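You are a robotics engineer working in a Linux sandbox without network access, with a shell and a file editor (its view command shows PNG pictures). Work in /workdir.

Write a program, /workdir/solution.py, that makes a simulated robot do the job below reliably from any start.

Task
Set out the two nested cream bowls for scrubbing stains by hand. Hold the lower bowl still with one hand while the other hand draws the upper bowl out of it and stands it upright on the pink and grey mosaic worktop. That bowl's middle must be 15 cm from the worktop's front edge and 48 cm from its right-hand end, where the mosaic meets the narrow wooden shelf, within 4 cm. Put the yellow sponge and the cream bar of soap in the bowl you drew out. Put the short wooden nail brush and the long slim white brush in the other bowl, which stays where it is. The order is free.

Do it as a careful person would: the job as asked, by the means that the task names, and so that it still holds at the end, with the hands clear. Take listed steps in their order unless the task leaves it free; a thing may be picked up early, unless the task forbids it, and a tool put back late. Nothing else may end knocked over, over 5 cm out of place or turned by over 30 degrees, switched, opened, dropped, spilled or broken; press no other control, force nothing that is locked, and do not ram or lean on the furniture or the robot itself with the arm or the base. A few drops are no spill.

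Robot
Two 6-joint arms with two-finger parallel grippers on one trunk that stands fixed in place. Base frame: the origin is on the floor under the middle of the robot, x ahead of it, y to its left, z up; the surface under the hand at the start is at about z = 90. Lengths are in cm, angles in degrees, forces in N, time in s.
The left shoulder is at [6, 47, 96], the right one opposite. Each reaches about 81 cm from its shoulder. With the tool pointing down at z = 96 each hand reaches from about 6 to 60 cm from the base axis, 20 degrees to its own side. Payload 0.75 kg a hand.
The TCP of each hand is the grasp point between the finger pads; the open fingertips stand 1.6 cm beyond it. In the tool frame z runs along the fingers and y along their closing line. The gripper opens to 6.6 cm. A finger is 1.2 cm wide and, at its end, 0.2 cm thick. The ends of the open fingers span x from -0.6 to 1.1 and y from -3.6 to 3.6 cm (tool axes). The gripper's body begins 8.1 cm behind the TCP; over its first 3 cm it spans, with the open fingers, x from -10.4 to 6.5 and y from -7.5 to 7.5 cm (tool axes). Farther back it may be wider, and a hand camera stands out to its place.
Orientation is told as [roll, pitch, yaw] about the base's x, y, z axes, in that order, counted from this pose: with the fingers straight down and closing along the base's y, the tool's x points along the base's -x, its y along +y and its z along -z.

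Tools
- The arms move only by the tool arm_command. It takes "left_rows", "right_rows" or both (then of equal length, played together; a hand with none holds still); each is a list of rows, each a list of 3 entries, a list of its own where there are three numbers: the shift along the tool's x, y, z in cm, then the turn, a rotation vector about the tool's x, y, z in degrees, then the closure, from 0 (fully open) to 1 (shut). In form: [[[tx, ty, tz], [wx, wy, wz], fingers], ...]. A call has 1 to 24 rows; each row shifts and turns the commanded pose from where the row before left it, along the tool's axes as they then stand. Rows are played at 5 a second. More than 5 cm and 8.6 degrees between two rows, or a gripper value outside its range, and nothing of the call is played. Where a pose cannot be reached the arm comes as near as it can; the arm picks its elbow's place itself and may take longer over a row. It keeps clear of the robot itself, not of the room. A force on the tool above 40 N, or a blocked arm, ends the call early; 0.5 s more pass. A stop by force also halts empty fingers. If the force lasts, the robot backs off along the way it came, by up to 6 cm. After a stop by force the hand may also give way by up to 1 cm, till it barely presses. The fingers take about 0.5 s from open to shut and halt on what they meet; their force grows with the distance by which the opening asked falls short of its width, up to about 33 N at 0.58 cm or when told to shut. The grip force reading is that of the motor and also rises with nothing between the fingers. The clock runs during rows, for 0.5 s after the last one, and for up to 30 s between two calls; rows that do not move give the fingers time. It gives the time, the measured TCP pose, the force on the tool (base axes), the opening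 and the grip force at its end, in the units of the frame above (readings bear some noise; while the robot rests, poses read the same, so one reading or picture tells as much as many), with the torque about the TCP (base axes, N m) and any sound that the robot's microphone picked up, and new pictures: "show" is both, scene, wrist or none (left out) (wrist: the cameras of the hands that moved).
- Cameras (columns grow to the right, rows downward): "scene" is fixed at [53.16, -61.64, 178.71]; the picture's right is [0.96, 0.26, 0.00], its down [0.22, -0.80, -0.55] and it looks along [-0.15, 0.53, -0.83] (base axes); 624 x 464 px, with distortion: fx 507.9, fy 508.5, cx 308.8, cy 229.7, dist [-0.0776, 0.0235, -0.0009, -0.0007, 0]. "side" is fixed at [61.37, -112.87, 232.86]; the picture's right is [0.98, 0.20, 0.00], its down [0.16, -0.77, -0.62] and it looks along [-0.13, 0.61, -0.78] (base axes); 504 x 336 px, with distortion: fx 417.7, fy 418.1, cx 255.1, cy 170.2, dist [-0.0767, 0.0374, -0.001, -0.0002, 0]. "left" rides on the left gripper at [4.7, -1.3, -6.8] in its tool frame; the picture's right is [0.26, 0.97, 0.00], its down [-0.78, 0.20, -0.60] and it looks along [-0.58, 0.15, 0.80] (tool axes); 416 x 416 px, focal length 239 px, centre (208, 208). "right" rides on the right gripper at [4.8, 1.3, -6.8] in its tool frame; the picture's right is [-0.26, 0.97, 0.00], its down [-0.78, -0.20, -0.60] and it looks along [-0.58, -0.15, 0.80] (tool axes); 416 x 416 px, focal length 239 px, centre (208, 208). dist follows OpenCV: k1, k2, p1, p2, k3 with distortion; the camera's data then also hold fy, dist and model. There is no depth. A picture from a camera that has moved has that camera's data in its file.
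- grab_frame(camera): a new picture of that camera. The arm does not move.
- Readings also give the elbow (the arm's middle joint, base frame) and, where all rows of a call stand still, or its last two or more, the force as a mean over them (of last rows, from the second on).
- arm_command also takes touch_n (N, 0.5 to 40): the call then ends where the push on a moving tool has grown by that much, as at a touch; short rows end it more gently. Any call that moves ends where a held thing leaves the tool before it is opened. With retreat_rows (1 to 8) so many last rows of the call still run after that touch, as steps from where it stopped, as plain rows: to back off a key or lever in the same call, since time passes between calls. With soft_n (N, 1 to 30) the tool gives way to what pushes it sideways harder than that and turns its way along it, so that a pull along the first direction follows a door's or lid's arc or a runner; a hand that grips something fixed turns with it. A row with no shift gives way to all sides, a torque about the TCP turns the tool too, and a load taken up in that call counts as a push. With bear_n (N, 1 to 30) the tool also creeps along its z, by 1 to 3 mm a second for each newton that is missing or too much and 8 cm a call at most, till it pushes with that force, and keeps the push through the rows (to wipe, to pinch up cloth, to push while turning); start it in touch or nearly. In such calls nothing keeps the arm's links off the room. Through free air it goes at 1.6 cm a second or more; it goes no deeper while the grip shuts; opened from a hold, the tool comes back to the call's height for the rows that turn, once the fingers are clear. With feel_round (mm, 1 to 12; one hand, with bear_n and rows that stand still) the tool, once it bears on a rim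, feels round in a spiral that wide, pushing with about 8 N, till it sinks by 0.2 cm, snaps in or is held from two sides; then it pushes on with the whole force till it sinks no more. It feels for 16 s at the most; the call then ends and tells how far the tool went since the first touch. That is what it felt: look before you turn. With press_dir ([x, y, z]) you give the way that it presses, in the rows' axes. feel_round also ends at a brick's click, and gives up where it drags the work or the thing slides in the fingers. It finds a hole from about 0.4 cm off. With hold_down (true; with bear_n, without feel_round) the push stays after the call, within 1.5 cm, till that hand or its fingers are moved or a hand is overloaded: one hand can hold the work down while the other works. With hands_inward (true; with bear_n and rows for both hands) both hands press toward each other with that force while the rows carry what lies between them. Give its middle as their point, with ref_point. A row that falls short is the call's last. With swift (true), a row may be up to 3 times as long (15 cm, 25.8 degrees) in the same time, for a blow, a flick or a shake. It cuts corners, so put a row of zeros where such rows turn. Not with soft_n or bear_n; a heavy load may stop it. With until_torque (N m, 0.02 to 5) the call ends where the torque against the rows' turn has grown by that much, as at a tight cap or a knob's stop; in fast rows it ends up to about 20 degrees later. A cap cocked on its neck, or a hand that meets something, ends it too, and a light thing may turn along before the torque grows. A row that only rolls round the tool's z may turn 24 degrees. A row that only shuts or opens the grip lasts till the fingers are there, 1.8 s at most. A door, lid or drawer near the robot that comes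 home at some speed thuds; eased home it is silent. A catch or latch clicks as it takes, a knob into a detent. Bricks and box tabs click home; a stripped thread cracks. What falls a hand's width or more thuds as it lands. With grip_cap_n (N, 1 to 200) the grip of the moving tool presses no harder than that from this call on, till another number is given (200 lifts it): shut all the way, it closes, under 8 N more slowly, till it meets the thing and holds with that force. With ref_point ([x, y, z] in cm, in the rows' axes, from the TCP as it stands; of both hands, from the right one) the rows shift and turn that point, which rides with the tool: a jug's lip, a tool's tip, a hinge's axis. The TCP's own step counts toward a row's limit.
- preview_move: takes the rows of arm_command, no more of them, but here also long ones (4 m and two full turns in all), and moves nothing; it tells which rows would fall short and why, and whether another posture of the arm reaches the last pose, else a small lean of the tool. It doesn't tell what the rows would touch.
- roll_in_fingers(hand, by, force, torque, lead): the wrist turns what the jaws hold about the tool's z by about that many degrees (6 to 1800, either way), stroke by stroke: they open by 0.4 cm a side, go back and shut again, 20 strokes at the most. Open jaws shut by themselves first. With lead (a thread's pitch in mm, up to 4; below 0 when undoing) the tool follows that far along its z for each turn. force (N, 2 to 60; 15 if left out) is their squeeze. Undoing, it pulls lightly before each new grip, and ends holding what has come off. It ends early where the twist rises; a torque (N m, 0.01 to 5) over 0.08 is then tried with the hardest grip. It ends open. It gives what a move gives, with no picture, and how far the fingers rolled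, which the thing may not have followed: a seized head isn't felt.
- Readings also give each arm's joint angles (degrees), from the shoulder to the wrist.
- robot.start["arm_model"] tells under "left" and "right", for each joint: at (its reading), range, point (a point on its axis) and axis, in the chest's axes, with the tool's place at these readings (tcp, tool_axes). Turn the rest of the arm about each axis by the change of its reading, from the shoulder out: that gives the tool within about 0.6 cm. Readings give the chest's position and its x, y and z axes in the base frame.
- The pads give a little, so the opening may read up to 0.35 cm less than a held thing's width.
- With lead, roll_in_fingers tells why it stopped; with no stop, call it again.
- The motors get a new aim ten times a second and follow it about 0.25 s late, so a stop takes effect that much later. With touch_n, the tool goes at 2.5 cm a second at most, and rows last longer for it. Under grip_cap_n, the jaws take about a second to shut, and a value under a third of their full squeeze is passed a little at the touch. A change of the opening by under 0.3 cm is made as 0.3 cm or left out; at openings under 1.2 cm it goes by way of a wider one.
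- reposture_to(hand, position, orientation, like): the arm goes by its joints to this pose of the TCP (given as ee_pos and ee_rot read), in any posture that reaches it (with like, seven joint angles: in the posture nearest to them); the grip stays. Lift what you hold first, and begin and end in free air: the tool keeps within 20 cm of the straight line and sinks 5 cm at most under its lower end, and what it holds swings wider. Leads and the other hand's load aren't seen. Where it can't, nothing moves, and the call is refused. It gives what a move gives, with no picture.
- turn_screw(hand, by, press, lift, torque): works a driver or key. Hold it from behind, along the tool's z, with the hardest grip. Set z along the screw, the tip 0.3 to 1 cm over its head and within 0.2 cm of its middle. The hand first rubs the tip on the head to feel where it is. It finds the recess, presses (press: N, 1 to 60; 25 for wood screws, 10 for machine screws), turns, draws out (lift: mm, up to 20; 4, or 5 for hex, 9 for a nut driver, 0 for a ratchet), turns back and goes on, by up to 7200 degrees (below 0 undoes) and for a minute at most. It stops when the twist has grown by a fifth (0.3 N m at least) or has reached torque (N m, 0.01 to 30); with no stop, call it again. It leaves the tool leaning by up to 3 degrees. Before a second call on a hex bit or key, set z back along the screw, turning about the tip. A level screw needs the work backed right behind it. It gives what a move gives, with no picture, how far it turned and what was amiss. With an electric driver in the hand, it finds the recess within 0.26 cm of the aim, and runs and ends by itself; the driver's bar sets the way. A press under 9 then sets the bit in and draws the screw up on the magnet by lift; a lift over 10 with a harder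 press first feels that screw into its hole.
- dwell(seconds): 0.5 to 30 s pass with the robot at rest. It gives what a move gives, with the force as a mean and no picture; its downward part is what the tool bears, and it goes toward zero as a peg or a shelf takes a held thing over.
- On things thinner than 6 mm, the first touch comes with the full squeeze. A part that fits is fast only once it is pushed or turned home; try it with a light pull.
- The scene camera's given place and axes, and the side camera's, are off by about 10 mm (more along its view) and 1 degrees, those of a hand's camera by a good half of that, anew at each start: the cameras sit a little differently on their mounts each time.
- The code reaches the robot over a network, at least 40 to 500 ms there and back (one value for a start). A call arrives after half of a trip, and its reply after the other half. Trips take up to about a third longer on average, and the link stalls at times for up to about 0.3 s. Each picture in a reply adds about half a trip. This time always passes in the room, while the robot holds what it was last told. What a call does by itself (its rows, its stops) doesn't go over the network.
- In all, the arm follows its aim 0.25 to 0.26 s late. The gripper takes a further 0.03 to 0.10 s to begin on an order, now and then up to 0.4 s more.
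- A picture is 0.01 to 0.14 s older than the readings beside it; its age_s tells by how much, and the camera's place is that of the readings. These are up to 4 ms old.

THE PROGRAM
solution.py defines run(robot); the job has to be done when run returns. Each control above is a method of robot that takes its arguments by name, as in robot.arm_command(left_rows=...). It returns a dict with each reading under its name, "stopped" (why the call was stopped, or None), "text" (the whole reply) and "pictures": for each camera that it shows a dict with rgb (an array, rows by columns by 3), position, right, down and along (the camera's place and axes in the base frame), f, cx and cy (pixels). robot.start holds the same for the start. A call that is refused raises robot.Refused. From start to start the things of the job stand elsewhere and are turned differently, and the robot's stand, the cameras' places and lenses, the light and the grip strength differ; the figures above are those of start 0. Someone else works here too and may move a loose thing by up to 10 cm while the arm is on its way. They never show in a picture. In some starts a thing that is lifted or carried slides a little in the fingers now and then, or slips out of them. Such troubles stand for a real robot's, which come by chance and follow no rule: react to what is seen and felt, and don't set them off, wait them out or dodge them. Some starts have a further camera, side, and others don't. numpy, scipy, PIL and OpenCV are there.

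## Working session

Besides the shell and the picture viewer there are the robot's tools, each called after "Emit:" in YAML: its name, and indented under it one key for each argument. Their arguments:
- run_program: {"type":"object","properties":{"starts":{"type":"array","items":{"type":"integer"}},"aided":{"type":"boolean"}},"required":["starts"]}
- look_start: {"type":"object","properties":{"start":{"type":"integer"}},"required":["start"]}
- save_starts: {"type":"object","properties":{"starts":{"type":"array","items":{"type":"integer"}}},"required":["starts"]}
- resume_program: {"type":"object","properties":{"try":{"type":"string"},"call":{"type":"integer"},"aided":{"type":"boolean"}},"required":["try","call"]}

Start 0 reads:
clock: 0.0
left_ee_pos: [30.06, 46.94, 117.72]
left_ee_rot: [0.0, 0.3, 0.1]
left_wrist_force: [-0.5, -0.6, 0.5]
left_torque: [0.02, -0.01, -0.02]
left_gripper_width: 6.6
left_grasp_force: 0.0
left_joint angles: [0.1, -18.0, 0.0, 85.8, 0.0, 112.6, 0.1]
left_elbow: [2.4, 47.0, 126.38]
right_ee_pos: [27.22, -10.12, 117.86]
right_ee_rot: [-0.4, 0.2, 0.0]
right_wrist_force: [0.0, 0.4, -0.3]
right_torque: [0.0, 0.0, -0.05]
right_gripper_width: 6.6
right_grasp_force: 0.1
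right_joint angles: [60.1, 25.3, 0.0, 29.6, 0.0, 125.6, 60.0]
right_elbow: [15.09, -31.21, 120.59]
chest position: [0.01, 0.02, 96.01]
chest axes: [[1.0, -0.0002, 0.0], [0.0002, 1.0, 0.0], [0.0, 0.0, 1.0]]
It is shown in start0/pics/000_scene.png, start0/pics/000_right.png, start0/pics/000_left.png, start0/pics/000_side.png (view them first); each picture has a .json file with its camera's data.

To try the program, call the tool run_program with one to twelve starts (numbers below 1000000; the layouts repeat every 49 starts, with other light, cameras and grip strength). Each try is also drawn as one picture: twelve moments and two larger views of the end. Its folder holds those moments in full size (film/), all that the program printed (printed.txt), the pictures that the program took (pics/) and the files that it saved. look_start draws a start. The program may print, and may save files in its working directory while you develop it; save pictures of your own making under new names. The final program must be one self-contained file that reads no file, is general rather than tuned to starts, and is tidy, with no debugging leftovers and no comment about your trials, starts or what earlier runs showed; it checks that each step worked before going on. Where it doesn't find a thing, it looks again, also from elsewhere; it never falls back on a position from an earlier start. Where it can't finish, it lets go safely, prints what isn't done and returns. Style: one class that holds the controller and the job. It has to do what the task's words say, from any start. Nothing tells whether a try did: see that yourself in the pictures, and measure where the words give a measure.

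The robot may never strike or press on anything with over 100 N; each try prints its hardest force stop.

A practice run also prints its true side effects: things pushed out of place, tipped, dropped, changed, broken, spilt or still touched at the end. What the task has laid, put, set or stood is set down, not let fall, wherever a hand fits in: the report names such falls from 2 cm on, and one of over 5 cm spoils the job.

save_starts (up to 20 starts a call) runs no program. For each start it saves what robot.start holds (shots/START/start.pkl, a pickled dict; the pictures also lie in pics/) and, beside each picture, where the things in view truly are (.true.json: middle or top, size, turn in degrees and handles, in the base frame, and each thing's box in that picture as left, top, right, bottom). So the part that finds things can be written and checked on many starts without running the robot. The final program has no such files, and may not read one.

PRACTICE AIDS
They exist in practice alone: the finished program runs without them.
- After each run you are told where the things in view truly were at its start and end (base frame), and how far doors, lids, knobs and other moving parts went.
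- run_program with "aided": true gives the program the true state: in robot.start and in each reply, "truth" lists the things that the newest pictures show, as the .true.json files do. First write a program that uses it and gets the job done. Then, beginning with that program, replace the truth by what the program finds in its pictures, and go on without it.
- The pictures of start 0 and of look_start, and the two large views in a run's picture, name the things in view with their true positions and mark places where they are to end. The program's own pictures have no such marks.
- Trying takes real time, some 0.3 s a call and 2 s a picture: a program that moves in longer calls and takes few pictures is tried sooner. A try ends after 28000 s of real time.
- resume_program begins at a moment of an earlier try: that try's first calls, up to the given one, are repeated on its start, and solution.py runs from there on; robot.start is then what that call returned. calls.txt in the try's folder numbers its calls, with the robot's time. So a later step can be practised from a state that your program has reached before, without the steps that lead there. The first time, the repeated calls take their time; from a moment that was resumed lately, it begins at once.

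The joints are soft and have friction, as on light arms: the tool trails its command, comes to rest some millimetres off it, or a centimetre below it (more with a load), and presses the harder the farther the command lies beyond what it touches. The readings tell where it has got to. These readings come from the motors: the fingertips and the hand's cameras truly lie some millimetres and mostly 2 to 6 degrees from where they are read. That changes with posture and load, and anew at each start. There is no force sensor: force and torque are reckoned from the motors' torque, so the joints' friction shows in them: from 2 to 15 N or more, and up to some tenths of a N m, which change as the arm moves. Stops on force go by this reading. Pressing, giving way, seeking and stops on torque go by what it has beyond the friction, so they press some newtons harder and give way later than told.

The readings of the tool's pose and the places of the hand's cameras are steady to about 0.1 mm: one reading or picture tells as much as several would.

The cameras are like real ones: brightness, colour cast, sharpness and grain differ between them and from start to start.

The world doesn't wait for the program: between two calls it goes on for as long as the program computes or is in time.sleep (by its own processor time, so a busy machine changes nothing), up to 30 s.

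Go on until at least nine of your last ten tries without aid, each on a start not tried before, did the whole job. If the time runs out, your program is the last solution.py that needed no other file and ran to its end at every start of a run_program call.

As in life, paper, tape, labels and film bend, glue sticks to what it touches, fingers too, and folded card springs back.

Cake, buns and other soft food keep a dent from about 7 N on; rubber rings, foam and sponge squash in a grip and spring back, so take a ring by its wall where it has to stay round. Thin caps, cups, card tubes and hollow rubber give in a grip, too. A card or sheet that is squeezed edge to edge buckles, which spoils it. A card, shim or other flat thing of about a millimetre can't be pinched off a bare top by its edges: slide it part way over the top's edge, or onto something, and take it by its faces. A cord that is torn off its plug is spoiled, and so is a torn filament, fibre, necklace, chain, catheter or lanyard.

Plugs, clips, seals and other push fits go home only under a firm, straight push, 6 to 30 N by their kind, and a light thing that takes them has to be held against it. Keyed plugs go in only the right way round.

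```bash
cd /workdir; ls -laR . | head -50; cat start0/pics/*.json; nproc; python3 -V; python3 -c "import cv2, scipy, numpy; print(cv2.__version__, scipy.__version__, numpy.__version__)"; pip list 2>/dev/null
```

```text
.:
total 16
drwxr-xr-x  4 agent agent 4096 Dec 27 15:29 .
drwxr-xr-x 22 root  root  4096 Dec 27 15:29 ..
drwxr-xr-x  2 agent agent 4096 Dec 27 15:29 pics
drwxr-xr-x  3 agent agent 4096 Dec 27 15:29 start0

./pics:
total 8
drwxr-xr-x 2 agent agent 4096 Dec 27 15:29 .
drwxr-xr-x 4 agent agent 4096 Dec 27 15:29 ..

./start0:
total 12
drwxr-xr-x 3 agent agent 4096 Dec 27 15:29 .
drwxr-xr-x 4 agent agent 4096 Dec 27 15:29 ..
drwxr-xr-x 2 agent agent 4096 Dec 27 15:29 pics

./start0/pics:
total 1116
drwxr-xr-x 2 agent agent   4096 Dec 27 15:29 .
drwxr-xr-x 3 agent agent   4096 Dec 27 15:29 ..
-rw-r--r-- 1 agent agent    195 Jan  1  1970 000_left.json
-rw-r--r-- 1 agent agent 192161 Jan  1  1970 000_left.png
-rw-r--r-- 1 agent agent    197 Jan  1  1970 000_right.json
-rw-r--r-- 1 agent agent 272502 Jan  1  1970 000_right.png
-rw-r--r-- 1 agent agent    274 Jan  1  1970 000_scene.json
-rw-r--r-- 1 agent agent 388189 Jan  1  1970 000_scene.png
-rw-r--r-- 1 agent agent    276 Jan  1  1970 000_side.json
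-rw-r--r-- 1 agent agent 260737 Jan  1  1970 000_side.png
{"position": [25.27, 45.73, 124.59], "right": [-0.2545, 0.9671, 0.0025], "down": [0.7798, 0.2038, 0.5919], "along": [0.5719, 0.1526, -0.806], "f": 239.0, "cx": 208.0, "cy": 208.0, "age_s": 0.041}{"position": [22.53, -8.79, 124.69], "right": [0.2571, 0.9663, -0.0083], "down": [0.7779, -0.202, 0.5951], "along": [0.5734, -0.1594, -0.8036], "f": 239.0, "cx": 208.0, "cy": 208.0, "age_s": 0.054}{"position": [53.16, -61.64, 178.71], "right": [0.9645, 0.2639, 0.0], "down": [0.22, -0.8039, -0.5525], "along": [-0.1458, 0.5329, -0.8335], "f": 507.9, "cx": 308.8, "cy": 229.7, "fy": 508.5, "dist": [-0.0776, 0.0235, -0.0009, -0.0007, 0], "model": "radial", "age_s": 0.039}{"position": [61.37, -112.87, 232.86], "right": [0.9797, 0.2006, 0.0], "down": [0.1568, -0.7658, -0.6236], "along": [-0.1251, 0.6109, -0.7817], "f": 417.7, "cx": 255.1, "cy": 170.2, "fy": 418.1, "dist": [-0.0767, 0.0374, -0.001, -0.0002, 0], "model": "radial", "age_s": 0.026}2
Python 3.13.15
4.12.0 1.16.1 2.3.5
```

View /workdir/start0/pics/000_scene.png

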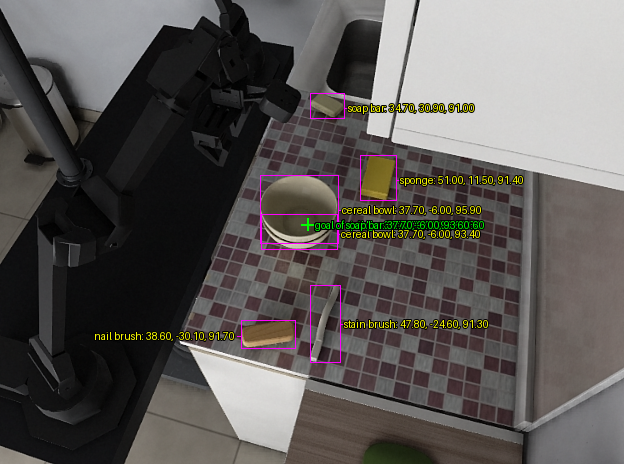

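View /workdir/start0/pics/000_right.png

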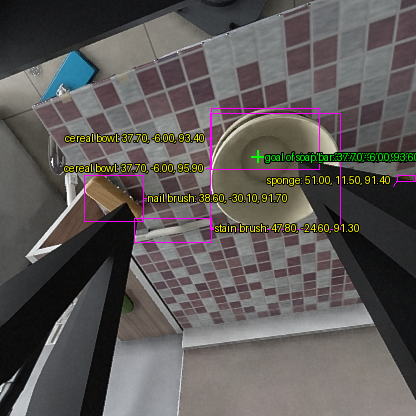

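View /workdir/start0/pics/000_left.png

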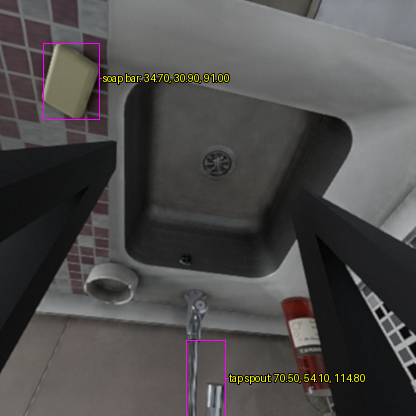

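View /workdir/start0/pics/000_side.png

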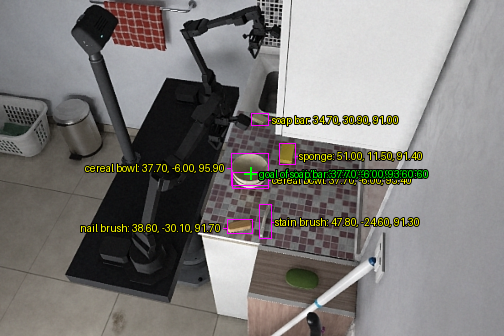

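Emit:
save_starts:
  starts: [0,1,2,3,4,5,6,7,8,9,10,11,12,13,14,15,16,17,18,19]

```text
shots/0: start.pkl, pics/000_scene.true.json, pics/000_right.true.json, pics/000_left.true.json, pics/000_side.true.json
shots/1: start.pkl, pics/000_scene.true.json, pics/000_right.true.json, pics/000_left.true.json, pics/000_side.true.json
shots/2: start.pkl, pics/000_scene.true.json, pics/000_right.true.json, pics/000_left.true.json, pics/000_side.true.json
shots/3: start.pkl, pics/000_scene.true.json, pics/000_right.true.json, pics/000_left.true.json, pics/000_side.true.json
shots/4: start.pkl, pics/000_scene.true.json, pics/000_right.true.json, pics/000_left.true.json, pics/000_side.true.json
shots/5: start.pkl, pics/000_scene.true.json, pics/000_right.true.json, pics/000_left.true.json, pics/000_side.true.json
shots/6: start.pkl, pics/000_scene.true.json, pics/000_right.true.json, pics/000_left.true.json, pics/000_side.true.json
shots/7: start.pkl, pics/000_scene.true.json, pics/000_right.true.json, pics/000_left.true.json, pics/000_side.true.json
shots/8: start.pkl, pics/000_scene.true.json, pics/000_right.true.json, pics/000_left.true.json, pics/000_side.true.json
shots/9: start.pkl, pics/000_scene.true.json, pics/000_right.true.json, pics/000_left.true.json, pics/000_side.true.json
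shots/10: start.pkl, pics/000_scene.true.json, pics/000_right.true.json, pics/000_left.true.json, pics/000_side.true.json
shots/11: start.pkl, pics/000_scene.true.json, pics/000_right.true.json, pics/000_left.true.json, pics/000_side.true.json
shots/12: start.pkl, pics/000_scene.true.json, pics/000_right.true.json, pics/000_left.true.json, pics/000_side.true.json
shots/13: start.pkl, pics/000_scene.true.json, pics/000_right.true.json, pics/000_left.true.json, pics/000_side.true.json
shots/14: start.pkl, pics/000_scene.true.json, pics/000_right.true.json, pics/000_left.true.json, pics/000_side.true.json
shots/15: start.pkl, pics/000_scene.true.json, pics/000_right.true.json, pics/000_left.true.json, pics/000_side.true.json
shots/16: start.pkl, pics/000_scene.true.json, pics/000_right.true.json, pics/000_left.true.json, pics/000_side.true.json
shots/17: start.pkl, pics/000_scene.true.json, pics/000_right.true.json, pics/000_left.true.json, pics/000_side.true.json
shots/18: start.pkl, pics/000_scene.true.json, pics/000_right.true.json, pics/000_left.true.json, pics/000_side.true.json
shots/19: start.pkl, pics/000_scene.true.json, pics/000_right.true.json, pics/000_left.true.json, pics/000_side.true.json
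```

Emit:
look_start:
  start: 1

```text
clock: 0.0
left_ee_pos: [30.04, 46.97, 117.6]
left_ee_rot: [0.1, 0.4, 0.1]
left_wrist_force: [-1.1, 0.6, -0.8]
left_torque: [-0.03, -0.07, -0.03]
left_gripper_width: 6.6
left_grasp_force: 0.1
left_joint angles: [0.1, -18.1, 0.0, 86.2, -0.1, 112.4, 0.1]
left_elbow: [2.41, 47.01, 126.37]
right_ee_pos: [25.7, -13.47, 117.96]
right_ee_rot: [-0.5, 0.3, -0.2]
right_wrist_force: [-0.7, 0.2, -0.2]
right_torque: [0.01, -0.03, 0.02]
right_gripper_width: 6.6
right_grasp_force: 0.1
right_joint angles: [59.6, 13.1, 0.0, 48.9, 0.1, 118.6, 59.7]
right_elbow: [12.4, -36.1, 123.9]
chest position: [0.0, -0.01, 96.0]
chest axes: [[1.0, -0.0002, 0.0], [0.0002, 1.0, 0.0], [0.0, 0.0, 1.0]]
pictures: runs/002_start1/pics/000_scene.png, runs/002_start1/pics/000_right.png, runs/002_start1/pics/000_left.png, runs/002_start1/pics/000_side.png
```

```bash
cd /workdir; ls -R shots/0 runs; cat shots/0/pics/000_scene.true.json; echo; python3 -c "
import pickle
d=pickle.load(open('shots/0/start.pkl','rb'))
for k,v in d.items():
    if k=='pictures':
        for c,p in v.items(): print(c,{a:(b if a!='rgb' else b.shape) for a,b in p.items()})
    else: print(k,repr(v))
"
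```

```text
runs:
002_start1

runs/002_start1:
pics

runs/002_start1/pics:
000_left.json
000_left.png
000_right.json
000_right.png
000_scene.json
000_scene.png
000_side.json
000_side.png

shots/0:
pics
start.pkl

shots/0/pics:
000_left.json
000_left.png
000_left.true.json
000_right.json
000_right.png
000_right.true.json
000_scene.json
000_scene.png
000_scene.true.json
000_side.json
000_side.png
000_side.true.json
{"time_s": 0.0, "things": [{"name": "cereal bowl", "centre": [37.7, -6.0, 93.4], "size": [15.0, 14.8, 6.8], "yaw": -90.0, "tilt": 0, "foot_top_z": [90.0, 96.8], "box": [261, 214, 337, 249]}, {"name": "cereal bowl", "centre": [37.7, -6.0, 95.9], "size": [15.0, 14.8, 6.8], "yaw": -108.0, "tilt": 0, "foot_top_z": [92.5, 99.3], "box": [260, 175, 338, 243]}, {"name": "mosaic worktop", "top": [49.0, -1.0, 90.0], "size": [62.0, 46.0], "yaw": -90.0}, {"name": "nail brush", "centre": [38.6, -30.1, 91.7], "size": [9.5, 3.6, 3.4], "yaw": 24.0, "tilt": 0, "foot_top_z": [90.0, 93.4], "box": [241, 320, 295, 348]}, {"name": "stain brush", "centre": [47.8, -24.6, 91.3], "size": [1.9, 15.6, 2.6], "yaw": 177.0, "tilt": 0, "foot_top_z": [89.9, 92.6], "box": [310, 285, 340, 362]}, {"name": "sponge", "centre": [51.0, 11.5, 91.4], "corners": [[53.9, 6.6, 91.4], [53.9, 15.3, 91.1], [48.1, 15.3, 91.1], [48.1, 6.6, 91.1]], "top_z": 93.6, "box": [360, 155, 396, 200]}, {"name": "soap bar", "centre": [34.7, 30.9, 91.0], "size": [4.6, 7.4, 2.0], "yaw": 67.0, "tilt": 0, "foot_top_z": [90.0, 92.0], "box": [310, 93, 344, 118]}, {"name": "tap spout", "centre": [70.5, 54.1, 114.8], "handles": [[68.4, 54.1, 119.8]], "moves": "turns", "axis": [0.0, 0.0, 1.0], "pivot": [78.2, 54.1, 101.0], "now": 0.0, "shut_open": [0.0, 40.0]}]}
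stopped None
text 'clock: 0.0\nleft_ee_pos: [30.06, 46.94, 117.72]\nleft_ee_rot: [0.0, 0.3, 0.1]\nleft_wrist_force: [-0.5, -0.6, 0.5]\nleft_torque: [0.02, -0.01, -0.02]\nleft_gripper_width: 6.6\nleft_grasp_force: 0.0\nleft_joint angles: [0.1, -18.0, 0.0, 85.8, 0.0, 112.6, 0.1]\nleft_elbow: [2.4, 47.0, 126.38]\nright_ee_pos: [27.22, -10.12, 117.86]\nright_ee_rot: [-0.4, 0.2, 0.0]\nright_wrist_force: [0.0, 0.4, -0.3]\nright_torque: [0.0, 0.0, -0.05]\nright_gripper_width: 6.6\nright_grasp_force: 0.1\nright_joint angles: [60.1, 25.3, 0.0, 29.6, 0.0, 125.6, 60.0]\nright_elbow: [15.09, -31.21, 120.59]\nchest position: [0.01, 0.02, 96.01]\nchest axes: [[1.0, -0.0002, 0.0], [0.0002, 1.0, 0.0], [0.0, 0.0, 1.0]]'
clock 0.0
left_ee_pos [30.06, 46.94, 117.72]
left_ee_rot [0.0, 0.3, 0.1]
left_wrist_force [-0.5, -0.6, 0.5]
left_torque [0.02, -0.01, -0.02]
left_gripper_width 6.6
left_grasp_force 0.0
left_joint angles [0.1, -18.0, 0.0, 85.8, 0.0, 112.6, 0.1]
left_elbow [2.4, 47.0, 126.38]
right_ee_pos [27.22, -10.12, 117.86]
right_ee_rot [-0.4, 0.2, 0.0]
right_wrist_force [0.0, 0.4, -0.3]
right_torque [0.0, 0.0, -0.05]
right_gripper_width 6.6
right_grasp_force 0.1
right_joint angles [60.1, 25.3, 0.0, 29.6, 0.0, 125.6, 60.0]
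right_elbow [15.09, -31.21, 120.59]
chest position [0.01, 0.02, 96.01]
chest axes [[1.0, -0.0002, 0.0], [0.0002, 1.0, 0.0], [0.0, 0.0, 1.0]]
scene {'position': array([ 53.16, -61.64, 178.71]), 'right': array([0.9645, 0.2639, 0.    ]), 'down': array([ 0.22  , -0.8039, -0.5525]), 'along': array([-0.1458,  0.5329, -0.8335]), 'f': 507.9, 'cx': 308.8, 'cy': 229.7, 'fy': 508.5, 'dist': array([-0.0776,  0.0235, -0.0009, -0.0007,  0.    ]), 'model': 'radial', 'age_s': 0.039, 'rgb': (464, 624, 3)}
right {'position': array([ 22.53,  -8.79, 124.69]), 'right': array([ 0.2571,  0.9663, -0.0083]), 'down': array([ 0.7779, -0.202 ,  0.5951]), 'along': array([ 0.5734, -0.1594, -0.8036]), 'f': 239.0, 'cx': 208.0, 'cy': 208.0, 'age_s': 0.054, 'rgb': (416, 416, 3)}
left {'position': array([ 25.27,  45.73, 124.59]), 'right': array([-0.2545,  0.9671,  0.0025]), 'down': array([0.7798, 0.2038, 0.5919]), 'along': array([ 0.5719,  0.1526, -0.806 ]), 'f': 239.0, 'cx': 208.0, 'cy': 208.0, 'age_s': 0.041, 'rgb': (416, 416, 3)}
side {'position': array([  61.37, -112.87,  232.86]), 'right': array([0.9797, 0.2006, 0.    ]), 'down': array([ 0.1568, -0.7658, -0.6236]), 'along': array([-0.1251,  0.6109, -0.7817]), 'f': 417.7, 'cx': 255.1, 'cy': 170.2, 'fy': 418.1, 'dist': array([-0.0767,  0.0374, -0.001 , -0.0002,  0.    ]), 'model': 'radial', 'age_s': 0.026, 'rgb': (336, 504, 3)}
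arm_model {'left': {'at': [0.12, -17.98, 0.0, 85.77, -0.04, 112.6, 0.12], 'range': [[-175.0, 175.0], [-104.0, 70.0], [0.0, 0.0], [2.0, 178.0], [-175.0, 175.0], [-105.0, 126.0], [-175.0, 175.0]], 'point': [[6.0, 47.0, -4.81], [6.0, 47.0, 0.0], [6.0, 47.0, 0.0], [2.4, 47.01, 30.37], [20.92, 46.97, 37.93], [30.17, 46.95, 41.72], [30.1, 46.95, 31.24]], 'axis': [[0.0, 0.0, -1.0], [0.0022, 1.0, 0.0], [0.0, 0.0, 0.0], [0.0022, 1.0, 0.0], [-0.9258, 0.002, -0.3781], [0.0019, 1.0, 0.0007], [0.0067, -0.0007, 1.0]], 'slides': [False, False, False, False, False, False, False], 'tcp': [30.05, 46.96, 21.74], 'tool_axes': [[-1.0, -0.0011, 0.0059], [-0.0011, 1.0, 0.0007], [-0.0059, 0.0007, -1.0]]}, 'right': {'at': [60.11, 25.26, 0.0, 29.64, 0.0, 125.6, 60.01], 'range': [[-175.0, 175.0], [-104.0, 70.0], [0.0, 0.0], [2.0, 178.0], [-175.0, 175.0], [-105.0, 126.0], [-175.0, 175.0]], 'point': [[6.0, -47.0, -4.8], [6.0, -47.0, 0.0], [6.0, -47.0, 0.0], [15.06, -31.23, 24.59], [23.22, -17.04, 36.09], [27.29, -9.95, 41.84], [27.25, -10.03, 31.37]], 'axis': [[0.0, 0.0, 1.0], [-0.867, 0.4983, 0.0], [0.0, 0.0, 0.0], [-0.867, 0.4983, 0.0], [0.4077, 0.7094, 0.575], [-0.867, 0.4983, 0.0], [-0.0043, -0.0076, -1.0]], 'slides': [False, False, False, False, False, False, False], 'tcp': [27.21, -10.1, 21.87], 'tool_axes': [[-1.0, -0.001, 0.0036], [-0.001, 1.0, -0.0076], [-0.0036, -0.0076, -1.0]]}}
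```

Emit:
save_starts:
  starts: [20,21,22,23,24,25,26,27,28,29,30,31,32,33,34,35,36,37,38,39]

```text
shots/20: start.pkl, pics/000_scene.true.json, pics/000_right.true.json, pics/000_left.true.json, pics/000_side.true.json
shots/21: start.pkl, pics/000_scene.true.json, pics/000_right.true.json, pics/000_left.true.json, pics/000_side.true.json
shots/22: start.pkl, pics/000_scene.true.json, pics/000_right.true.json, pics/000_left.true.json, pics/000_side.true.json
shots/23: start.pkl, pics/000_scene.true.json, pics/000_right.true.json, pics/000_left.true.json, pics/000_side.true.json
shots/24: start.pkl, pics/000_scene.true.json, pics/000_right.true.json, pics/000_left.true.json, pics/000_side.true.json
shots/25: start.pkl, pics/000_scene.true.json, pics/000_right.true.json, pics/000_left.true.json, pics/000_side.true.json
shots/26: start.pkl, pics/000_scene.true.json, pics/000_right.true.json, pics/000_left.true.json, pics/000_side.true.json
shots/27: start.pkl, pics/000_scene.true.json, pics/000_right.true.json, pics/000_left.true.json, pics/000_side.true.json
shots/28: start.pkl, pics/000_scene.true.json, pics/000_right.true.json, pics/000_left.true.json, pics/000_side.true.json
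shots/29: start.pkl, pics/000_scene.true.json, pics/000_right.true.json, pics/000_left.true.json, pics/000_side.true.json
shots/30: start.pkl, pics/000_scene.true.json, pics/000_right.true.json, pics/000_left.true.json, pics/000_side.true.json
shots/31: start.pkl, pics/000_scene.true.json, pics/000_right.true.json, pics/000_left.true.json, pics/000_side.true.json
shots/32: start.pkl, pics/000_scene.true.json, pics/000_right.true.json, pics/000_left.true.json, pics/000_side.true.json
shots/33: start.pkl, pics/000_scene.true.json, pics/000_right.true.json, pics/000_left.true.json, pics/000_side.true.json
shots/34: start.pkl, pics/000_scene.true.json, pics/000_right.true.json, pics/000_left.true.json, pics/000_side.true.json
shots/35: start.pkl, pics/000_scene.true.json, pics/000_right.true.json, pics/000_left.true.json, pics/000_side.true.json
shots/36: start.pkl, pics/000_scene.true.json, pics/000_right.true.json, pics/000_left.true.json, pics/000_side.true.json
shots/37: start.pkl, pics/000_scene.true.json, pics/000_right.true.json, pics/000_left.true.json, pics/000_side.true.json
shots/38: start.pkl, pics/000_scene.true.json, pics/000_right.true.json, pics/000_left.true.json, pics/000_side.true.json
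shots/39: start.pkl, pics/000_scene.true.json, pics/000_right.true.json, pics/000_left.true.json, pics/000_side.true.json
```

```bash
cd /workdir; cat > summ.py <<'E'
import json,pickle,glob,sys
import numpy as np
for s in range(40):
    d=pickle.load(open(f'shots/{s}/start.pkl','rb'))
    T={}
    for f in glob.glob(f'shots/{s}/pics/*.true.json'):
        for t in json.load(open(f))['things']:
            n=t['name']
            if n=='cereal bowl': n+= str(round(t['centre'][2]))
            T[n]=t
    print(s,list(d['pictures']),d['left_ee_pos'],d['right_ee_pos'],d['chest position'],d['pictures']['scene']['position'],d['pictures']['scene']['rgb'].shape)
    for n,t in sorted(T.items()):
        if n=='tap spout': continue
        print('    ',n,t.get('centre',t.get('top')),t.get('size',t.get('corners')),t.get('yaw'),t.get('tilt'),t.get('top_z',t.get('foot_top_z')))
E
python3 summ.py | head -170
```

```text
0 ['scene', 'right', 'left', 'side'] [30.06, 46.94, 117.72] [27.22, -10.12, 117.86] [0.01, 0.02, 96.01] [ 53.16 -61.64 178.71] (464, 624, 3)
     cereal bowl93 [37.7, -6.0, 93.4] [15.0, 14.8, 6.8] -90.0 0 [90.0, 96.8]
     cereal bowl96 [37.7, -6.0, 95.9] [15.0, 14.8, 6.8] -108.0 0 [92.5, 99.3]
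     mosaic worktop [49.0, -1.0, 90.0] [62.0, 46.0] -90.0 None None
     nail brush [38.6, -30.1, 91.7] [9.5, 3.6, 3.4] 24.0 0 [90.0, 93.4]
     soap bar [34.7, 30.9, 91.0] [4.6, 7.4, 2.0] 67.0 0 [90.0, 92.0]
     sponge [51.0, 11.5, 91.4] [[53.9, 6.6, 91.4], [53.9, 15.3, 91.1], [48.1, 15.3, 91.1], [48.1, 6.6, 91.1]] None None 93.6
     stain brush [47.8, -24.6, 91.3] [1.9, 15.6, 2.6] 177.0 0 [89.9, 92.6]
1 ['scene', 'right', 'left', 'side'] [30.04, 46.97, 117.6] [25.7, -13.47, 117.96] [0.0, -0.01, 96.0] [ 65.04 -76.87 162.06] (464, 624, 3)
     cereal bowl93 [38.4, -11.0, 93.4] [15.0, 14.8, 6.8] -90.0 0 [90.0, 96.8]
     cereal bowl96 [38.4, -11.0, 95.9] [15.0, 14.8, 6.8] -108.0 0 [92.5, 99.3]
     mosaic worktop [49.0, -6.0, 90.0] [62.0, 46.0] -90.0 None None
     nail brush [43.4, -24.0, 91.7] [9.5, 3.6, 3.4] -90.0 0 [90.0, 93.4]
     soap bar [43.0, 22.0, 91.0] [4.6, 7.4, 2.0] 101.0 0 [90.0, 92.0]
     sponge [51.0, 6.5, 91.4] [[53.9, 1.6, 91.4], [53.9, 10.3, 91.1], [48.1, 10.3, 91.1], [48.1, 1.6, 91.1]] None None 93.6
     stain brush [37.7, -34.1, 91.3] [1.9, 15.6, 2.6] 78.0 0 [89.9, 92.6]
2 ['scene', 'right', 'left', 'side'] [26.42, 12.11, 117.94] [30.07, -47.01, 115.8] [0.01, -0.01, 96.0] [ 66.35 -70.61 171.6 ] (464, 624, 3)
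     cereal bowl93 [43.1, -1.0, 93.4] [15.0, 14.8, 6.8] -90.0 0 [90.0, 96.8]
     cereal bowl96 [43.1, -1.0, 95.9] [15.0, 14.8, 6.8] -108.0 0 [92.5, 99.3]
     mosaic worktop [54.0, 4.0, 90.0] [62.0, 46.0] -90.0 None None
     nail brush [52.0, -27.3, 91.7] [9.5, 3.6, 3.4] -164.0 0 [90.0, 93.4]
     soap bar [52.4, 34.3, 91.0] [4.6, 7.4, 2.0] -71.0 0 [90.0, 92.0]
     sponge [56.0, 16.5, 91.4] [[58.9, 11.6, 91.4], [58.9, 20.3, 91.1], [53.1, 20.3, 91.1], [53.1, 11.6, 91.1]] None None 93.6
     stain brush [32.7, -21.4, 91.3] [1.9, 15.6, 2.6] 171.0 0 [89.9, 92.6]
3 ['scene', 'right', 'left', 'side'] [25.27, 14.33, 118.01] [30.04, -47.04, 115.83] [0.0, 0.0, 96.0] [ 41.39 -66.08 179.42] (464, 624, 3)
     cereal bowl93 [43.6, -1.0, 93.4] [15.0, 14.8, 6.8] -90.0 0 [90.0, 96.8]
     cereal bowl96 [43.6, -1.0, 95.9] [15.0, 14.8, 6.8] -108.0 0 [92.5, 99.3]
     mosaic worktop [54.0, 4.0, 90.0] [62.0, 46.0] -90.0 None None
     nail brush [46.3, -14.1, 91.7] [9.5, 3.6, 3.4] 1.0 0 [90.0, 93.4]
     soap bar [42.1, 32.7, 91.0] [4.6, 7.4, 2.0] 122.0 0 [90.0, 92.0]
     sponge [56.0, 16.5, 91.4] [[58.9, 11.6, 91.4], [58.9, 20.3, 91.1], [53.1, 20.3, 91.1], [53.1, 11.6, 91.1]] None None 93.6
     stain brush [43.4, -23.1, 91.3] [1.9, 15.6, 2.6] 78.0 0 [89.9, 92.6]
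4 ['scene', 'right', 'left', 'side'] [30.09, 46.96, 117.78] [29.06, -20.35, 117.98] [0.01, -0.01, 96.0] [ 28.16  59.58 190.65] (464, 624, 3)
     cereal bowl93 [42.4, -11.0, 93.4] [15.0, 14.8, 6.8] -90.0 0 [90.0, 96.8]
     cereal bowl96 [42.4, -11.0, 95.9] [15.0, 14.8, 6.8] -108.0 0 [92.5, 99.3]
     mosaic worktop [54.0, -6.0, 90.0] [62.0, 46.0] -90.0 None None
     nail brush [58.6, -17.5, 91.7] [9.5, 3.6, 3.4] -134.0 0 [90.0, 93.4]
     soap bar [47.1, 24.2, 91.0] [4.6, 7.4, 2.0] 59.0 0 [90.0, 92.0]
     sponge [56.0, 6.5, 91.4] [[58.9, 1.6, 91.4], [58.9, 10.3, 91.1], [53.1, 10.3, 91.1], [53.1, 1.6, 91.1]] None None 93.6
     stain brush [49.3, -35.0, 91.3] [1.9, 15.6, 2.6] -109.0 0 [89.9, 92.6]
5 ['scene', 'right', 'left', 'side'] [25.6, 13.75, 117.94] [30.07, -47.02, 115.82] [0.0, -0.0, 95.99] [ 41.91  53.14 181.54] (464, 624, 3)
     cereal bowl93 [41.8, -1.0, 93.4] [15.0, 14.8, 6.8] -90.0 0 [90.0, 96.8]
     cereal bowl96 [41.8, -1.0, 95.9] [15.0, 14.8, 6.8] -108.0 0 [92.5, 99.3]
     mosaic worktop [54.0, 4.0, 90.0] [62.0, 46.0] -90.0 None None
     nail brush [58.2, -7.8, 91.7] [9.5, 3.6, 3.4] -72.0 0 [90.0, 93.4]
     soap bar [45.5, 33.6, 91.0] [4.6, 7.4, 2.0] -55.0 0 [90.0, 92.0]
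     sponge [56.0, 16.5, 91.4] [[58.9, 11.6, 91.4], [58.9, 20.3, 91.1], [53.1, 20.3, 91.1], [53.1, 11.6, 91.1]] None None 93.6
     stain brush [48.1, -24.3, 91.2] [1.9, 15.6, 2.6] 28.0 1 [89.8, 92.6]
6 ['scene', 'right', 'left', 'side'] [26.32, 12.31, 117.92] [25.97, -12.98, 117.93] [-0.02, 0.01, 96.0] [ 16.74 -65.58 167.8 ] (464, 624, 3)
     cereal bowl93 [46.0, -6.0, 93.4] [15.0, 14.8, 6.8] -90.0 0 [90.0, 96.8]
     cereal bowl96 [46.0, -6.0, 95.9] [15.0, 14.8, 6.8] -108.0 0 [92.5, 99.3]
     mosaic worktop [54.0, -1.0, 90.0] [62.0, 46.0] -90.0 None None
     nail brush [59.1, -27.2, 91.7] [9.5, 3.6, 3.4] 77.0 0 [90.0, 93.4]
     soap bar [55.0, 27.0, 91.0] [4.6, 7.4, 2.0] 97.0 0 [90.0, 92.0]
     sponge [56.0, 11.5, 91.4] [[58.9, 6.6, 91.4], [58.9, 15.3, 91.1], [53.1, 15.3, 91.1], [53.1, 6.6, 91.1]] None None 93.6
     stain brush [36.9, -24.7, 91.3] [1.9, 15.6, 2.6] -147.0 0 [89.9, 92.6]
7 ['scene', 'right', 'left', 'side'] [30.04, 47.04, 117.79] [30.64, -17.89, 117.94] [-0.0, 0.0, 96.0] [ 33.73  66.3  187.24] (464, 624, 3)
     cereal bowl93 [41.7, -6.0, 93.4] [15.0, 14.8, 6.8] -90.0 0 [90.0, 96.8]
     cereal bowl96 [41.7, -6.0, 95.9] [15.0, 14.8, 6.8] -108.0 0 [92.5, 99.3]
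     mosaic worktop [54.0, -1.0, 90.0] [62.0, 46.0] -90.0 None None
     nail brush [45.2, -28.5, 91.7] [9.5, 3.6, 3.4] -178.0 0 [90.0, 93.4]
     soap bar [37.9, 27.8, 91.0] [4.6, 7.4, 2.0] 21.0 0 [90.0, 92.0]
     sponge [56.0, 11.5, 91.4] [[58.9, 6.6, 91.4], [58.9, 15.3, 91.1], [53.1, 15.3, 91.1], [53.1, 6.6, 91.1]] None None 93.6
     stain brush [31.2, -24.8, 91.3] [1.9, 15.6, 2.6] -179.0 0 [89.9, 92.6]
8 ['scene', 'right', 'left', 'side'] [30.04, 46.98, 115.81] [30.04, -47.04, 115.79] [0.0, -0.01, 96.02] [ 35.67 -54.77 185.21] (464, 624, 3)
     cereal bowl93 [37.5, -6.0, 93.4] [15.0, 14.8, 6.8] -90.0 0 [90.0, 96.8]
     cereal bowl96 [37.5, -6.0, 95.9] [15.0, 14.8, 6.8] -108.0 0 [92.5, 99.3]
     mosaic worktop [49.0, -1.0, 90.0] [62.0, 46.0] -90.0 None None
     nail brush [42.5, -19.0, 91.7] [9.5, 3.6, 3.4] -90.0 0 [90.0, 93.4]
     soap bar [42.5, 30.2, 91.0] [4.6, 7.4, 2.0] 100.0 0 [90.0, 92.0]
     soap box lid [65.5, -46.2, 90.4] [7.5, 12.0, 0.7] -90.0 0 [90.0, 90.7]
     sponge [51.0, 11.5, 91.4] [[53.9, 6.6, 91.4], [53.9, 15.3, 91.1], [48.1, 15.3, 91.1], [48.1, 6.6, 91.1]] None None 93.6
     stain brush [28.3, -26.6, 91.2] [1.9, 15.6, 2.6] -90.0 2 [89.7, 92.7]
9 ['scene', 'right', 'left', 'side'] [26.59, 11.8, 117.92] [26.17, -12.54, 117.96] [-0.01, 0.01, 96.01] [  20.25 -102.28  182.85] (464, 624, 3)
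     cereal bowl93 [38.3, -6.0, 93.4] [15.0, 14.8, 6.8] -90.0 0 [90.0, 96.8]
     cereal bowl96 [38.3, -6.0, 95.9] [15.0, 14.8, 6.8] -108.0 0 [92.5, 99.3]
     mosaic worktop [49.0, -1.0, 90.0] [62.0, 46.0] -90.0 None None
     nail brush [55.0, -21.2, 91.7] [9.5, 3.6, 3.4] -144.0 0 [90.0, 93.4]
     soap bar [42.5, 30.0, 91.0] [4.6, 7.4, 2.0] -88.0 0 [90.0, 92.0]
     sponge [51.0, 11.5, 91.4] [[53.9, 6.6, 91.4], [53.9, 15.3, 91.1], [48.1, 15.3, 91.1], [48.1, 6.6, 91.1]] None None 93.6
     stain brush [30.8, -21.4, 91.3] [1.9, 15.6, 2.6] -118.0 0 [89.9, 92.6]
10 ['scene', 'right', 'left', 'side'] [26.58, 11.76, 117.89] [30.04, -46.98, 115.85] [0.01, -0.01, 95.99] [-11.91 -54.95 161.5 ] (464, 624, 3)
     cereal bowl93 [38.3, -6.0, 93.4] [15.0, 14.8, 6.8] -90.0 0 [90.0, 96.8]
     cereal bowl96 [38.3, -6.0, 95.9] [15.0, 14.8, 6.8] -108.0 0 [92.5, 99.3]
     detergent drawer [35.0, 13.2, 77.9] None None None None
     mosaic worktop [49.0, -1.0, 90.0] [62.0, 46.0] -90.0 None None
     nail brush [42.9, -31.3, 91.7] [9.5, 3.6, 3.4] -92.0 0 [90.0, 93.4]
     soap bar [43.1, 30.4, 91.0] [4.6, 7.4, 2.0] 24.0 0 [90.0, 92.0]
     soap box lid [65.5, -46.2, 90.4] [7.5, 12.0, 0.7] -90.0 0 [90.0, 90.7]
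     sponge [51.0, 11.5, 91.4] [[53.9, 6.6, 91.4], [53.9, 15.3, 91.1], [48.1, 15.3, 91.1], [48.1, 6.6, 91.1]] None None 93.6
     stain brush [28.5, -19.7, 91.2] [1.9, 15.6, 2.6] -104.0 1 [89.7, 92.7]
11 ['scene', 'right', 'left', 'side'] [27.28, 10.05, 117.84] [26.87, -10.99, 117.95] [-0.02, -0.0, 96.0] [ 27.58  68.33 171.54] (464, 624, 3)
     cereal bowl93 [37.1, -6.0, 93.4] [15.0, 14.8, 6.8] -90.0 0 [90.0, 96.8]
     cereal bowl96 [37.1, -6.0, 95.9] [15.0, 14.8, 6.8] -108.0 0 [92.5, 99.3]
     mosaic worktop [49.0, -1.0, 90.0] [62.0, 46.0] -90.0 None None
     nail brush [51.4, -23.4, 91.7] [9.5, 3.6, 3.4] -95.0 0 [90.0, 93.4]
     soap bar [42.6, 28.2, 91.0] [4.6, 7.4, 2.0] 171.0 0 [90.0, 92.0]
     sponge [51.0, 11.5, 91.4] [[53.9, 6.6, 91.4], [53.9, 15.3, 91.1], [48.1, 15.3, 91.1], [48.1, 6.6, 91.1]] None None 93.6
     stain brush [31.9, -21.9, 91.3] [1.9, 15.6, 2.6] 89.0 0 [89.9, 92.6]
12 ['scene', 'right', 'left', 'side'] [26.66, 11.59, 117.86] [25.53, -13.81, 117.94] [0.01, 0.01, 96.0] [ 30.27 -67.79 172.31] (464, 624, 3)
     cereal bowl93 [37.5, -6.0, 93.4] [15.0, 14.8, 6.8] -90.0 0 [90.0, 96.8]
     cereal bowl96 [37.5, -6.0, 95.9] [15.0, 14.8, 6.8] -108.0 0 [92.5, 99.3]
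     mosaic worktop [49.0, -1.0, 90.0] [62.0, 46.0] -90.0 None None
     nail brush [31.4, -20.8, 91.7] [9.5, 3.6, 3.4] 8.0 0 [90.0, 93.4]
     soap bar [48.5, 27.7, 91.0] [4.6, 7.4, 2.0] 7.0 0 [90.0, 92.0]
     sponge [51.0, 11.5, 91.4] [[53.9, 6.6, 91.4], [53.9, 15.3, 91.1], [48.1, 15.3, 91.1], [48.1, 6.6, 91.1]] None None 93.6
     stain brush [33.9, -27.8, 91.3] [1.9, 15.6, 2.6] 73.0 0 [89.9, 92.6]
13 ['scene', 'right', 'left', 'side'] [30.07, 47.03, 117.74] [26.47, -11.93, 117.89] [-0.01, -0.0, 95.99] [ 45.57 -73.9  164.98] (464, 624, 3)
     cereal bowl93 [37.0, -6.0, 93.4] [15.0, 14.8, 6.8] -90.0 0 [90.0, 96.8]
     cereal bowl96 [37.0, -6.0, 95.9] [15.0, 14.8, 6.8] -108.0 0 [92.5, 99.3]
     mosaic worktop [49.0, -1.0, 90.0] [62.0, 46.0] -90.0 None None
     nail brush [55.5, -16.6, 91.7] [9.5, 3.6, 3.4] 27.0 0 [90.0, 93.4]
     soap bar [29.4, 28.7, 91.0] [4.6, 7.4, 2.0] -137.0 0 [90.0, 92.0]
     sponge [51.0, 11.5, 91.4] [[53.9, 6.6, 91.4], [53.9, 15.3, 91.1], [48.1, 15.3, 91.1], [48.1, 6.6, 91.1]] None None 93.6
     stain brush [34.4, -28.4, 91.3] [1.9, 15.6, 2.6] -32.0 0 [89.9, 92.6]
14 ['scene', 'right', 'left', 'side'] [28.92, 20.44, 117.97] [30.05, -47.0, 115.8] [0.01, 0.01, 96.0] [ 52.25 -65.86 180.2 ] (464, 624, 3)
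     cereal bowl93 [48.3, 4.0, 93.4] [15.0, 14.8, 6.8] -90.0 0 [90.0, 96.8]
     cereal bowl96 [48.3, 4.0, 95.9] [15.0, 14.8, 6.8] -108.0 0 [92.5, 99.3]
     mosaic worktop [59.0, 9.0, 90.0] [62.0, 46.0] -90.0 None None
     nail brush [57.6, -9.8, 91.7] [9.5, 3.6, 3.4] 166.0 0 [90.0, 93.4]
     soap bar [48.0, 40.9, 91.0] [4.6, 7.4, 2.0] 96.0 0 [90.0, 92.0]
     sponge [61.0, 21.5, 91.4] [[63.9, 16.6, 91.4], [63.9, 25.3, 91.1], [58.1, 25.3, 91.1], [58.1, 16.6, 91.1]] None None 93.6
     stain brush [46.8, -22.4, 91.3] [1.9, 15.6, 2.6] 89.0 0 [89.9, 92.6]
15 ['scene', 'right', 'left', 'side'] [30.07, 46.98, 117.67] [25.33, -14.27, 117.97] [-0.01, 0.01, 96.01] [ 42.75 -49.98 189.35] (464, 624, 3)
     cereal bowl93 [44.4, -6.0, 93.4] [15.0, 14.8, 6.8] -90.0 0 [90.0, 96.8]
     cereal bowl96 [44.4, -6.0, 95.9] [15.0, 14.8, 6.8] -108.0 0 [92.5, 99.3]
     mosaic worktop [54.0, -1.0, 90.0] [62.0, 46.0] -90.0 None None
     nail brush [62.6, -24.9, 91.7] [9.5, 3.6, 3.4] 93.0 0 [90.0, 93.4]
     soap bar [49.7, 30.0, 91.0] [4.6, 7.4, 2.0] -2.0 0 [90.0, 92.0]
     sponge [56.0, 11.5, 91.4] [[58.9, 6.6, 91.4], [58.9, 15.3, 91.1], [53.1, 15.3, 91.1], [53.1, 6.6, 91.1]] None None 93.6
     stain brush [37.4, -24.5, 91.3] [1.9, 15.6, 2.6] -126.0 0 [89.9, 92.6]
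16 ['scene', 'right', 'left', 'side'] [30.08, 46.97, 117.63] [30.81, -17.45, 117.92] [-0.01, 0.01, 96.02] [ -4.59  66.71 216.58] (464, 624, 3)
     cereal bowl93 [43.3, -6.0, 93.4] [15.0, 14.8, 6.8] -90.0 0 [90.0, 96.8]
     cereal bowl96 [43.3, -6.0, 95.9] [15.0, 14.8, 6.8] -108.0 0 [92.5, 99.3]
     mosaic worktop [54.0, -1.0, 90.0] [62.0, 46.0] -90.0 None None
     nail brush [43.9, -20.7, 91.7] [9.5, 3.6, 3.4] 14.0 0 [90.0, 93.4]
     soap bar [55.6, 28.4, 91.0] [4.6, 7.4, 2.0] 3.0 0 [90.0, 92.0]
     sponge [56.0, 11.5, 91.4] [[58.9, 6.6, 91.4], [58.9, 15.3, 91.1], [53.1, 15.3, 91.1], [53.1, 6.6, 91.1]] None None 93.6
     stain brush [36.3, -30.3, 91.3] [1.9, 15.6, 2.6] -77.0 0 [89.9, 92.6]
17 ['scene', 'right', 'left', 'side'] [26.16, 12.64, 117.9] [30.03, -47.05, 115.83] [0.01, -0.02, 96.0] [ 61.75 -81.81 154.7 ] (464, 624, 3)
     cereal bowl93 [41.0, -6.0, 93.4] [15.0, 14.8, 6.8] -90.0 0 [90.0, 96.8]
     cereal bowl96 [41.0, -6.0, 95.9] [15.0, 14.8, 6.8] -108.0 0 [92.5, 99.3]
     mosaic worktop [49.0, -1.0, 90.0] [62.0, 46.0] -90.0 None None
     nail brush [56.4, -24.4, 91.7] [9.5, 3.6, 3.4] 40.0 0 [90.0, 93.4]
     soap bar [37.6, 30.2, 91.0] [4.6, 7.4, 2.0] 155.0 0 [90.0, 92.0]
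     soap box lid [65.5, -46.2, 90.4] [7.5, 12.0, 0.7] -90.0 0 [90.0, 90.7]
     sponge [51.0, 11.5, 91.4] [[53.9, 6.6, 91.4], [53.9, 15.3, 91.1], [48.1, 15.3, 91.1], [48.1, 6.6, 91.1]] None None 93.6
     stain brush [29.6, -27.9, 91.3] [1.9, 15.6, 2.6] 92.0 0 [89.9, 92.6]
18 ['scene', 'right', 'left', 'side'] [26.56, 11.82, 117.93] [30.02, -47.02, 115.82] [-0.02, 0.01, 96.01] [ 29.29  67.96 165.13] (464, 624, 3)
     cereal bowl93 [38.1, -1.0, 93.4] [15.0, 14.8, 6.8] -90.0 0 [90.0, 96.8]
     cereal bowl96 [38.1, -1.0, 95.9] [15.0, 14.8, 6.8] -108.0 0 [92.5, 99.3]
     mosaic worktop [49.0, 4.0, 90.0] [62.0, 46.0] -90.0 None None
     nail brush [34.7, -19.4, 91.7] [9.5, 3.6, 3.4] 41.0 0 [90.0, 93.4]
     soap bar [44.5, 32.8, 91.0] [4.6, 7.4, 2.0] -154.0 0 [90.0, 92.0]
     soap box lid [65.5, -41.2, 90.4] [7.5, 12.0, 0.7] -90.0 0 [90.0, 90.7]
     sponge [51.0, 16.5, 91.4] [[53.9, 11.6, 91.4], [53.9, 20.3, 91.1], [48.1, 20.3, 91.1], [48.1, 11.6, 91.1]] None None 93.6
     stain brush [49.5, -25.8, 91.3] [1.9, 15.6, 2.6] 55.0 1 [89.9, 92.6]
19 ['scene', 'right', 'left', 'side'] [25.44, 13.97, 117.91] [30.07, -46.98, 115.8] [-0.0, 0.01, 95.99] [ 34.51  65.8  169.99] (464, 624, 3)
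     cereal bowl93 [38.2, -1.0, 93.4] [15.0, 14.8, 6.8] -90.0 0 [90.0, 96.8]
     cereal bowl96 [38.2, -1.0, 95.9] [15.0, 14.8, 6.8] -108.0 0 [92.5, 99.3]
     mosaic worktop [49.0, 4.0, 90.0] [62.0, 46.0] -90.0 None None
     nail brush [42.1, -15.2, 91.7] [9.5, 3.6, 3.4] 8.0 0 [90.0, 93.4]
     soap bar [34.3, 34.5, 91.0] [4.6, 7.4, 2.0] -63.0 0 [90.0, 92.0]
     soap box lid [65.5, -41.2, 90.4] [7.5, 12.0, 0.7] -90.0 0 [90.0, 90.7]
     sponge [51.0, 16.5, 91.4] [[53.9, 11.6, 91.4], [53.9, 20.3, 91.1], [48.1, 20.3, 91.1], [48.1, 11.6, 91.1]] None None 93.6
     stain brush [30.1, -24.1, 91.2] [1.9, 15.6, 2.6] 9.0 1 [89.7, 92.7]
20 ['scene', 'right', 'left', 'side'] [26.68, 11.54, 117.91] [25.91, -13.06, 117.95] [-0.02, 0.01, 96.01] [ 35.74 -57.52 181.82] (464, 624, 3)
     cereal bowl93 [43.3, -6.0, 93.4] [15.0, 14.8, 6.8] -90.0 0 [90.0, 96.8]
     cereal bowl96 [43.3, -6.0, 95.9] [15.0, 14.8, 6.8] -108.0 0 [92.5, 99.3]
     mosaic worktop [54.0, -1.0, 90.0] [62.0, 46.0] -90.0 None NoneTraceback (most recent call last):
  File "/workdir/summ.py", line 14, in <module>
    print('    ',n,t.get('centre',t.get('top')),t.get('size',t.get('corners')),t.get('yaw'),t.get('tilt'),t.get('top_z',t.get('foot_top_z')))
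    ~~~~~^^^^^^^^^^^^^^^^^^^^^^^^^^^^^^^^^^^^^^^^^^^^^^^^^^^^^^^^^^^^^^^^^^^^^^^^^^^^^^^^^^^^^^^^^^^^^^^^^^^^^^^^^^^^^^^^^^^^^^^^^^^^^^^^^^^^
BrokenPipeError: [Errno 32] Broken pipe
```

```bash
cd /workdir; mkdir -p v; cat > mont.py <<'E'
import pickle,sys,cv2,numpy as np
cam=sys.argv[1]; ids=list(map(int,sys.argv[3:]))
ims=[]
for s in ids:
    d=pickle.load(open(f'shots/{s}/start.pkl','rb'))
    if cam not in d['pictures']: continue
    im=d['pictures'][cam]['rgb'][:,:,::-1].copy()
    cv2.putText(im,str(s),(5,20),0,0.7,(0,255,255),2)
    ims.append(im)
H=max(i.shape[0] for i in ims);W=max(i.shape[1] for i in ims)
n=3 if cam=='scene' else 4
while len(ims)%n: ims.append(np.zeros((H,W,3),np.uint8))
ims=[np.pad(i,((0,H-i.shape[0]),(0,W-i.shape[1]),(0,0))) for i in ims]
cv2.imwrite(sys.argv[2],np.vstack([np.hstack(ims[i:i+n]) for i in range(0,len(ims),n)]))
E
python3 mont.py scene v/m1.png 0 1 2 3 4 5 6 7 8; python3 mont.py scene v/m2.png 9 10 11 12 13 14 15 16 17
```

```text
(no output)
```

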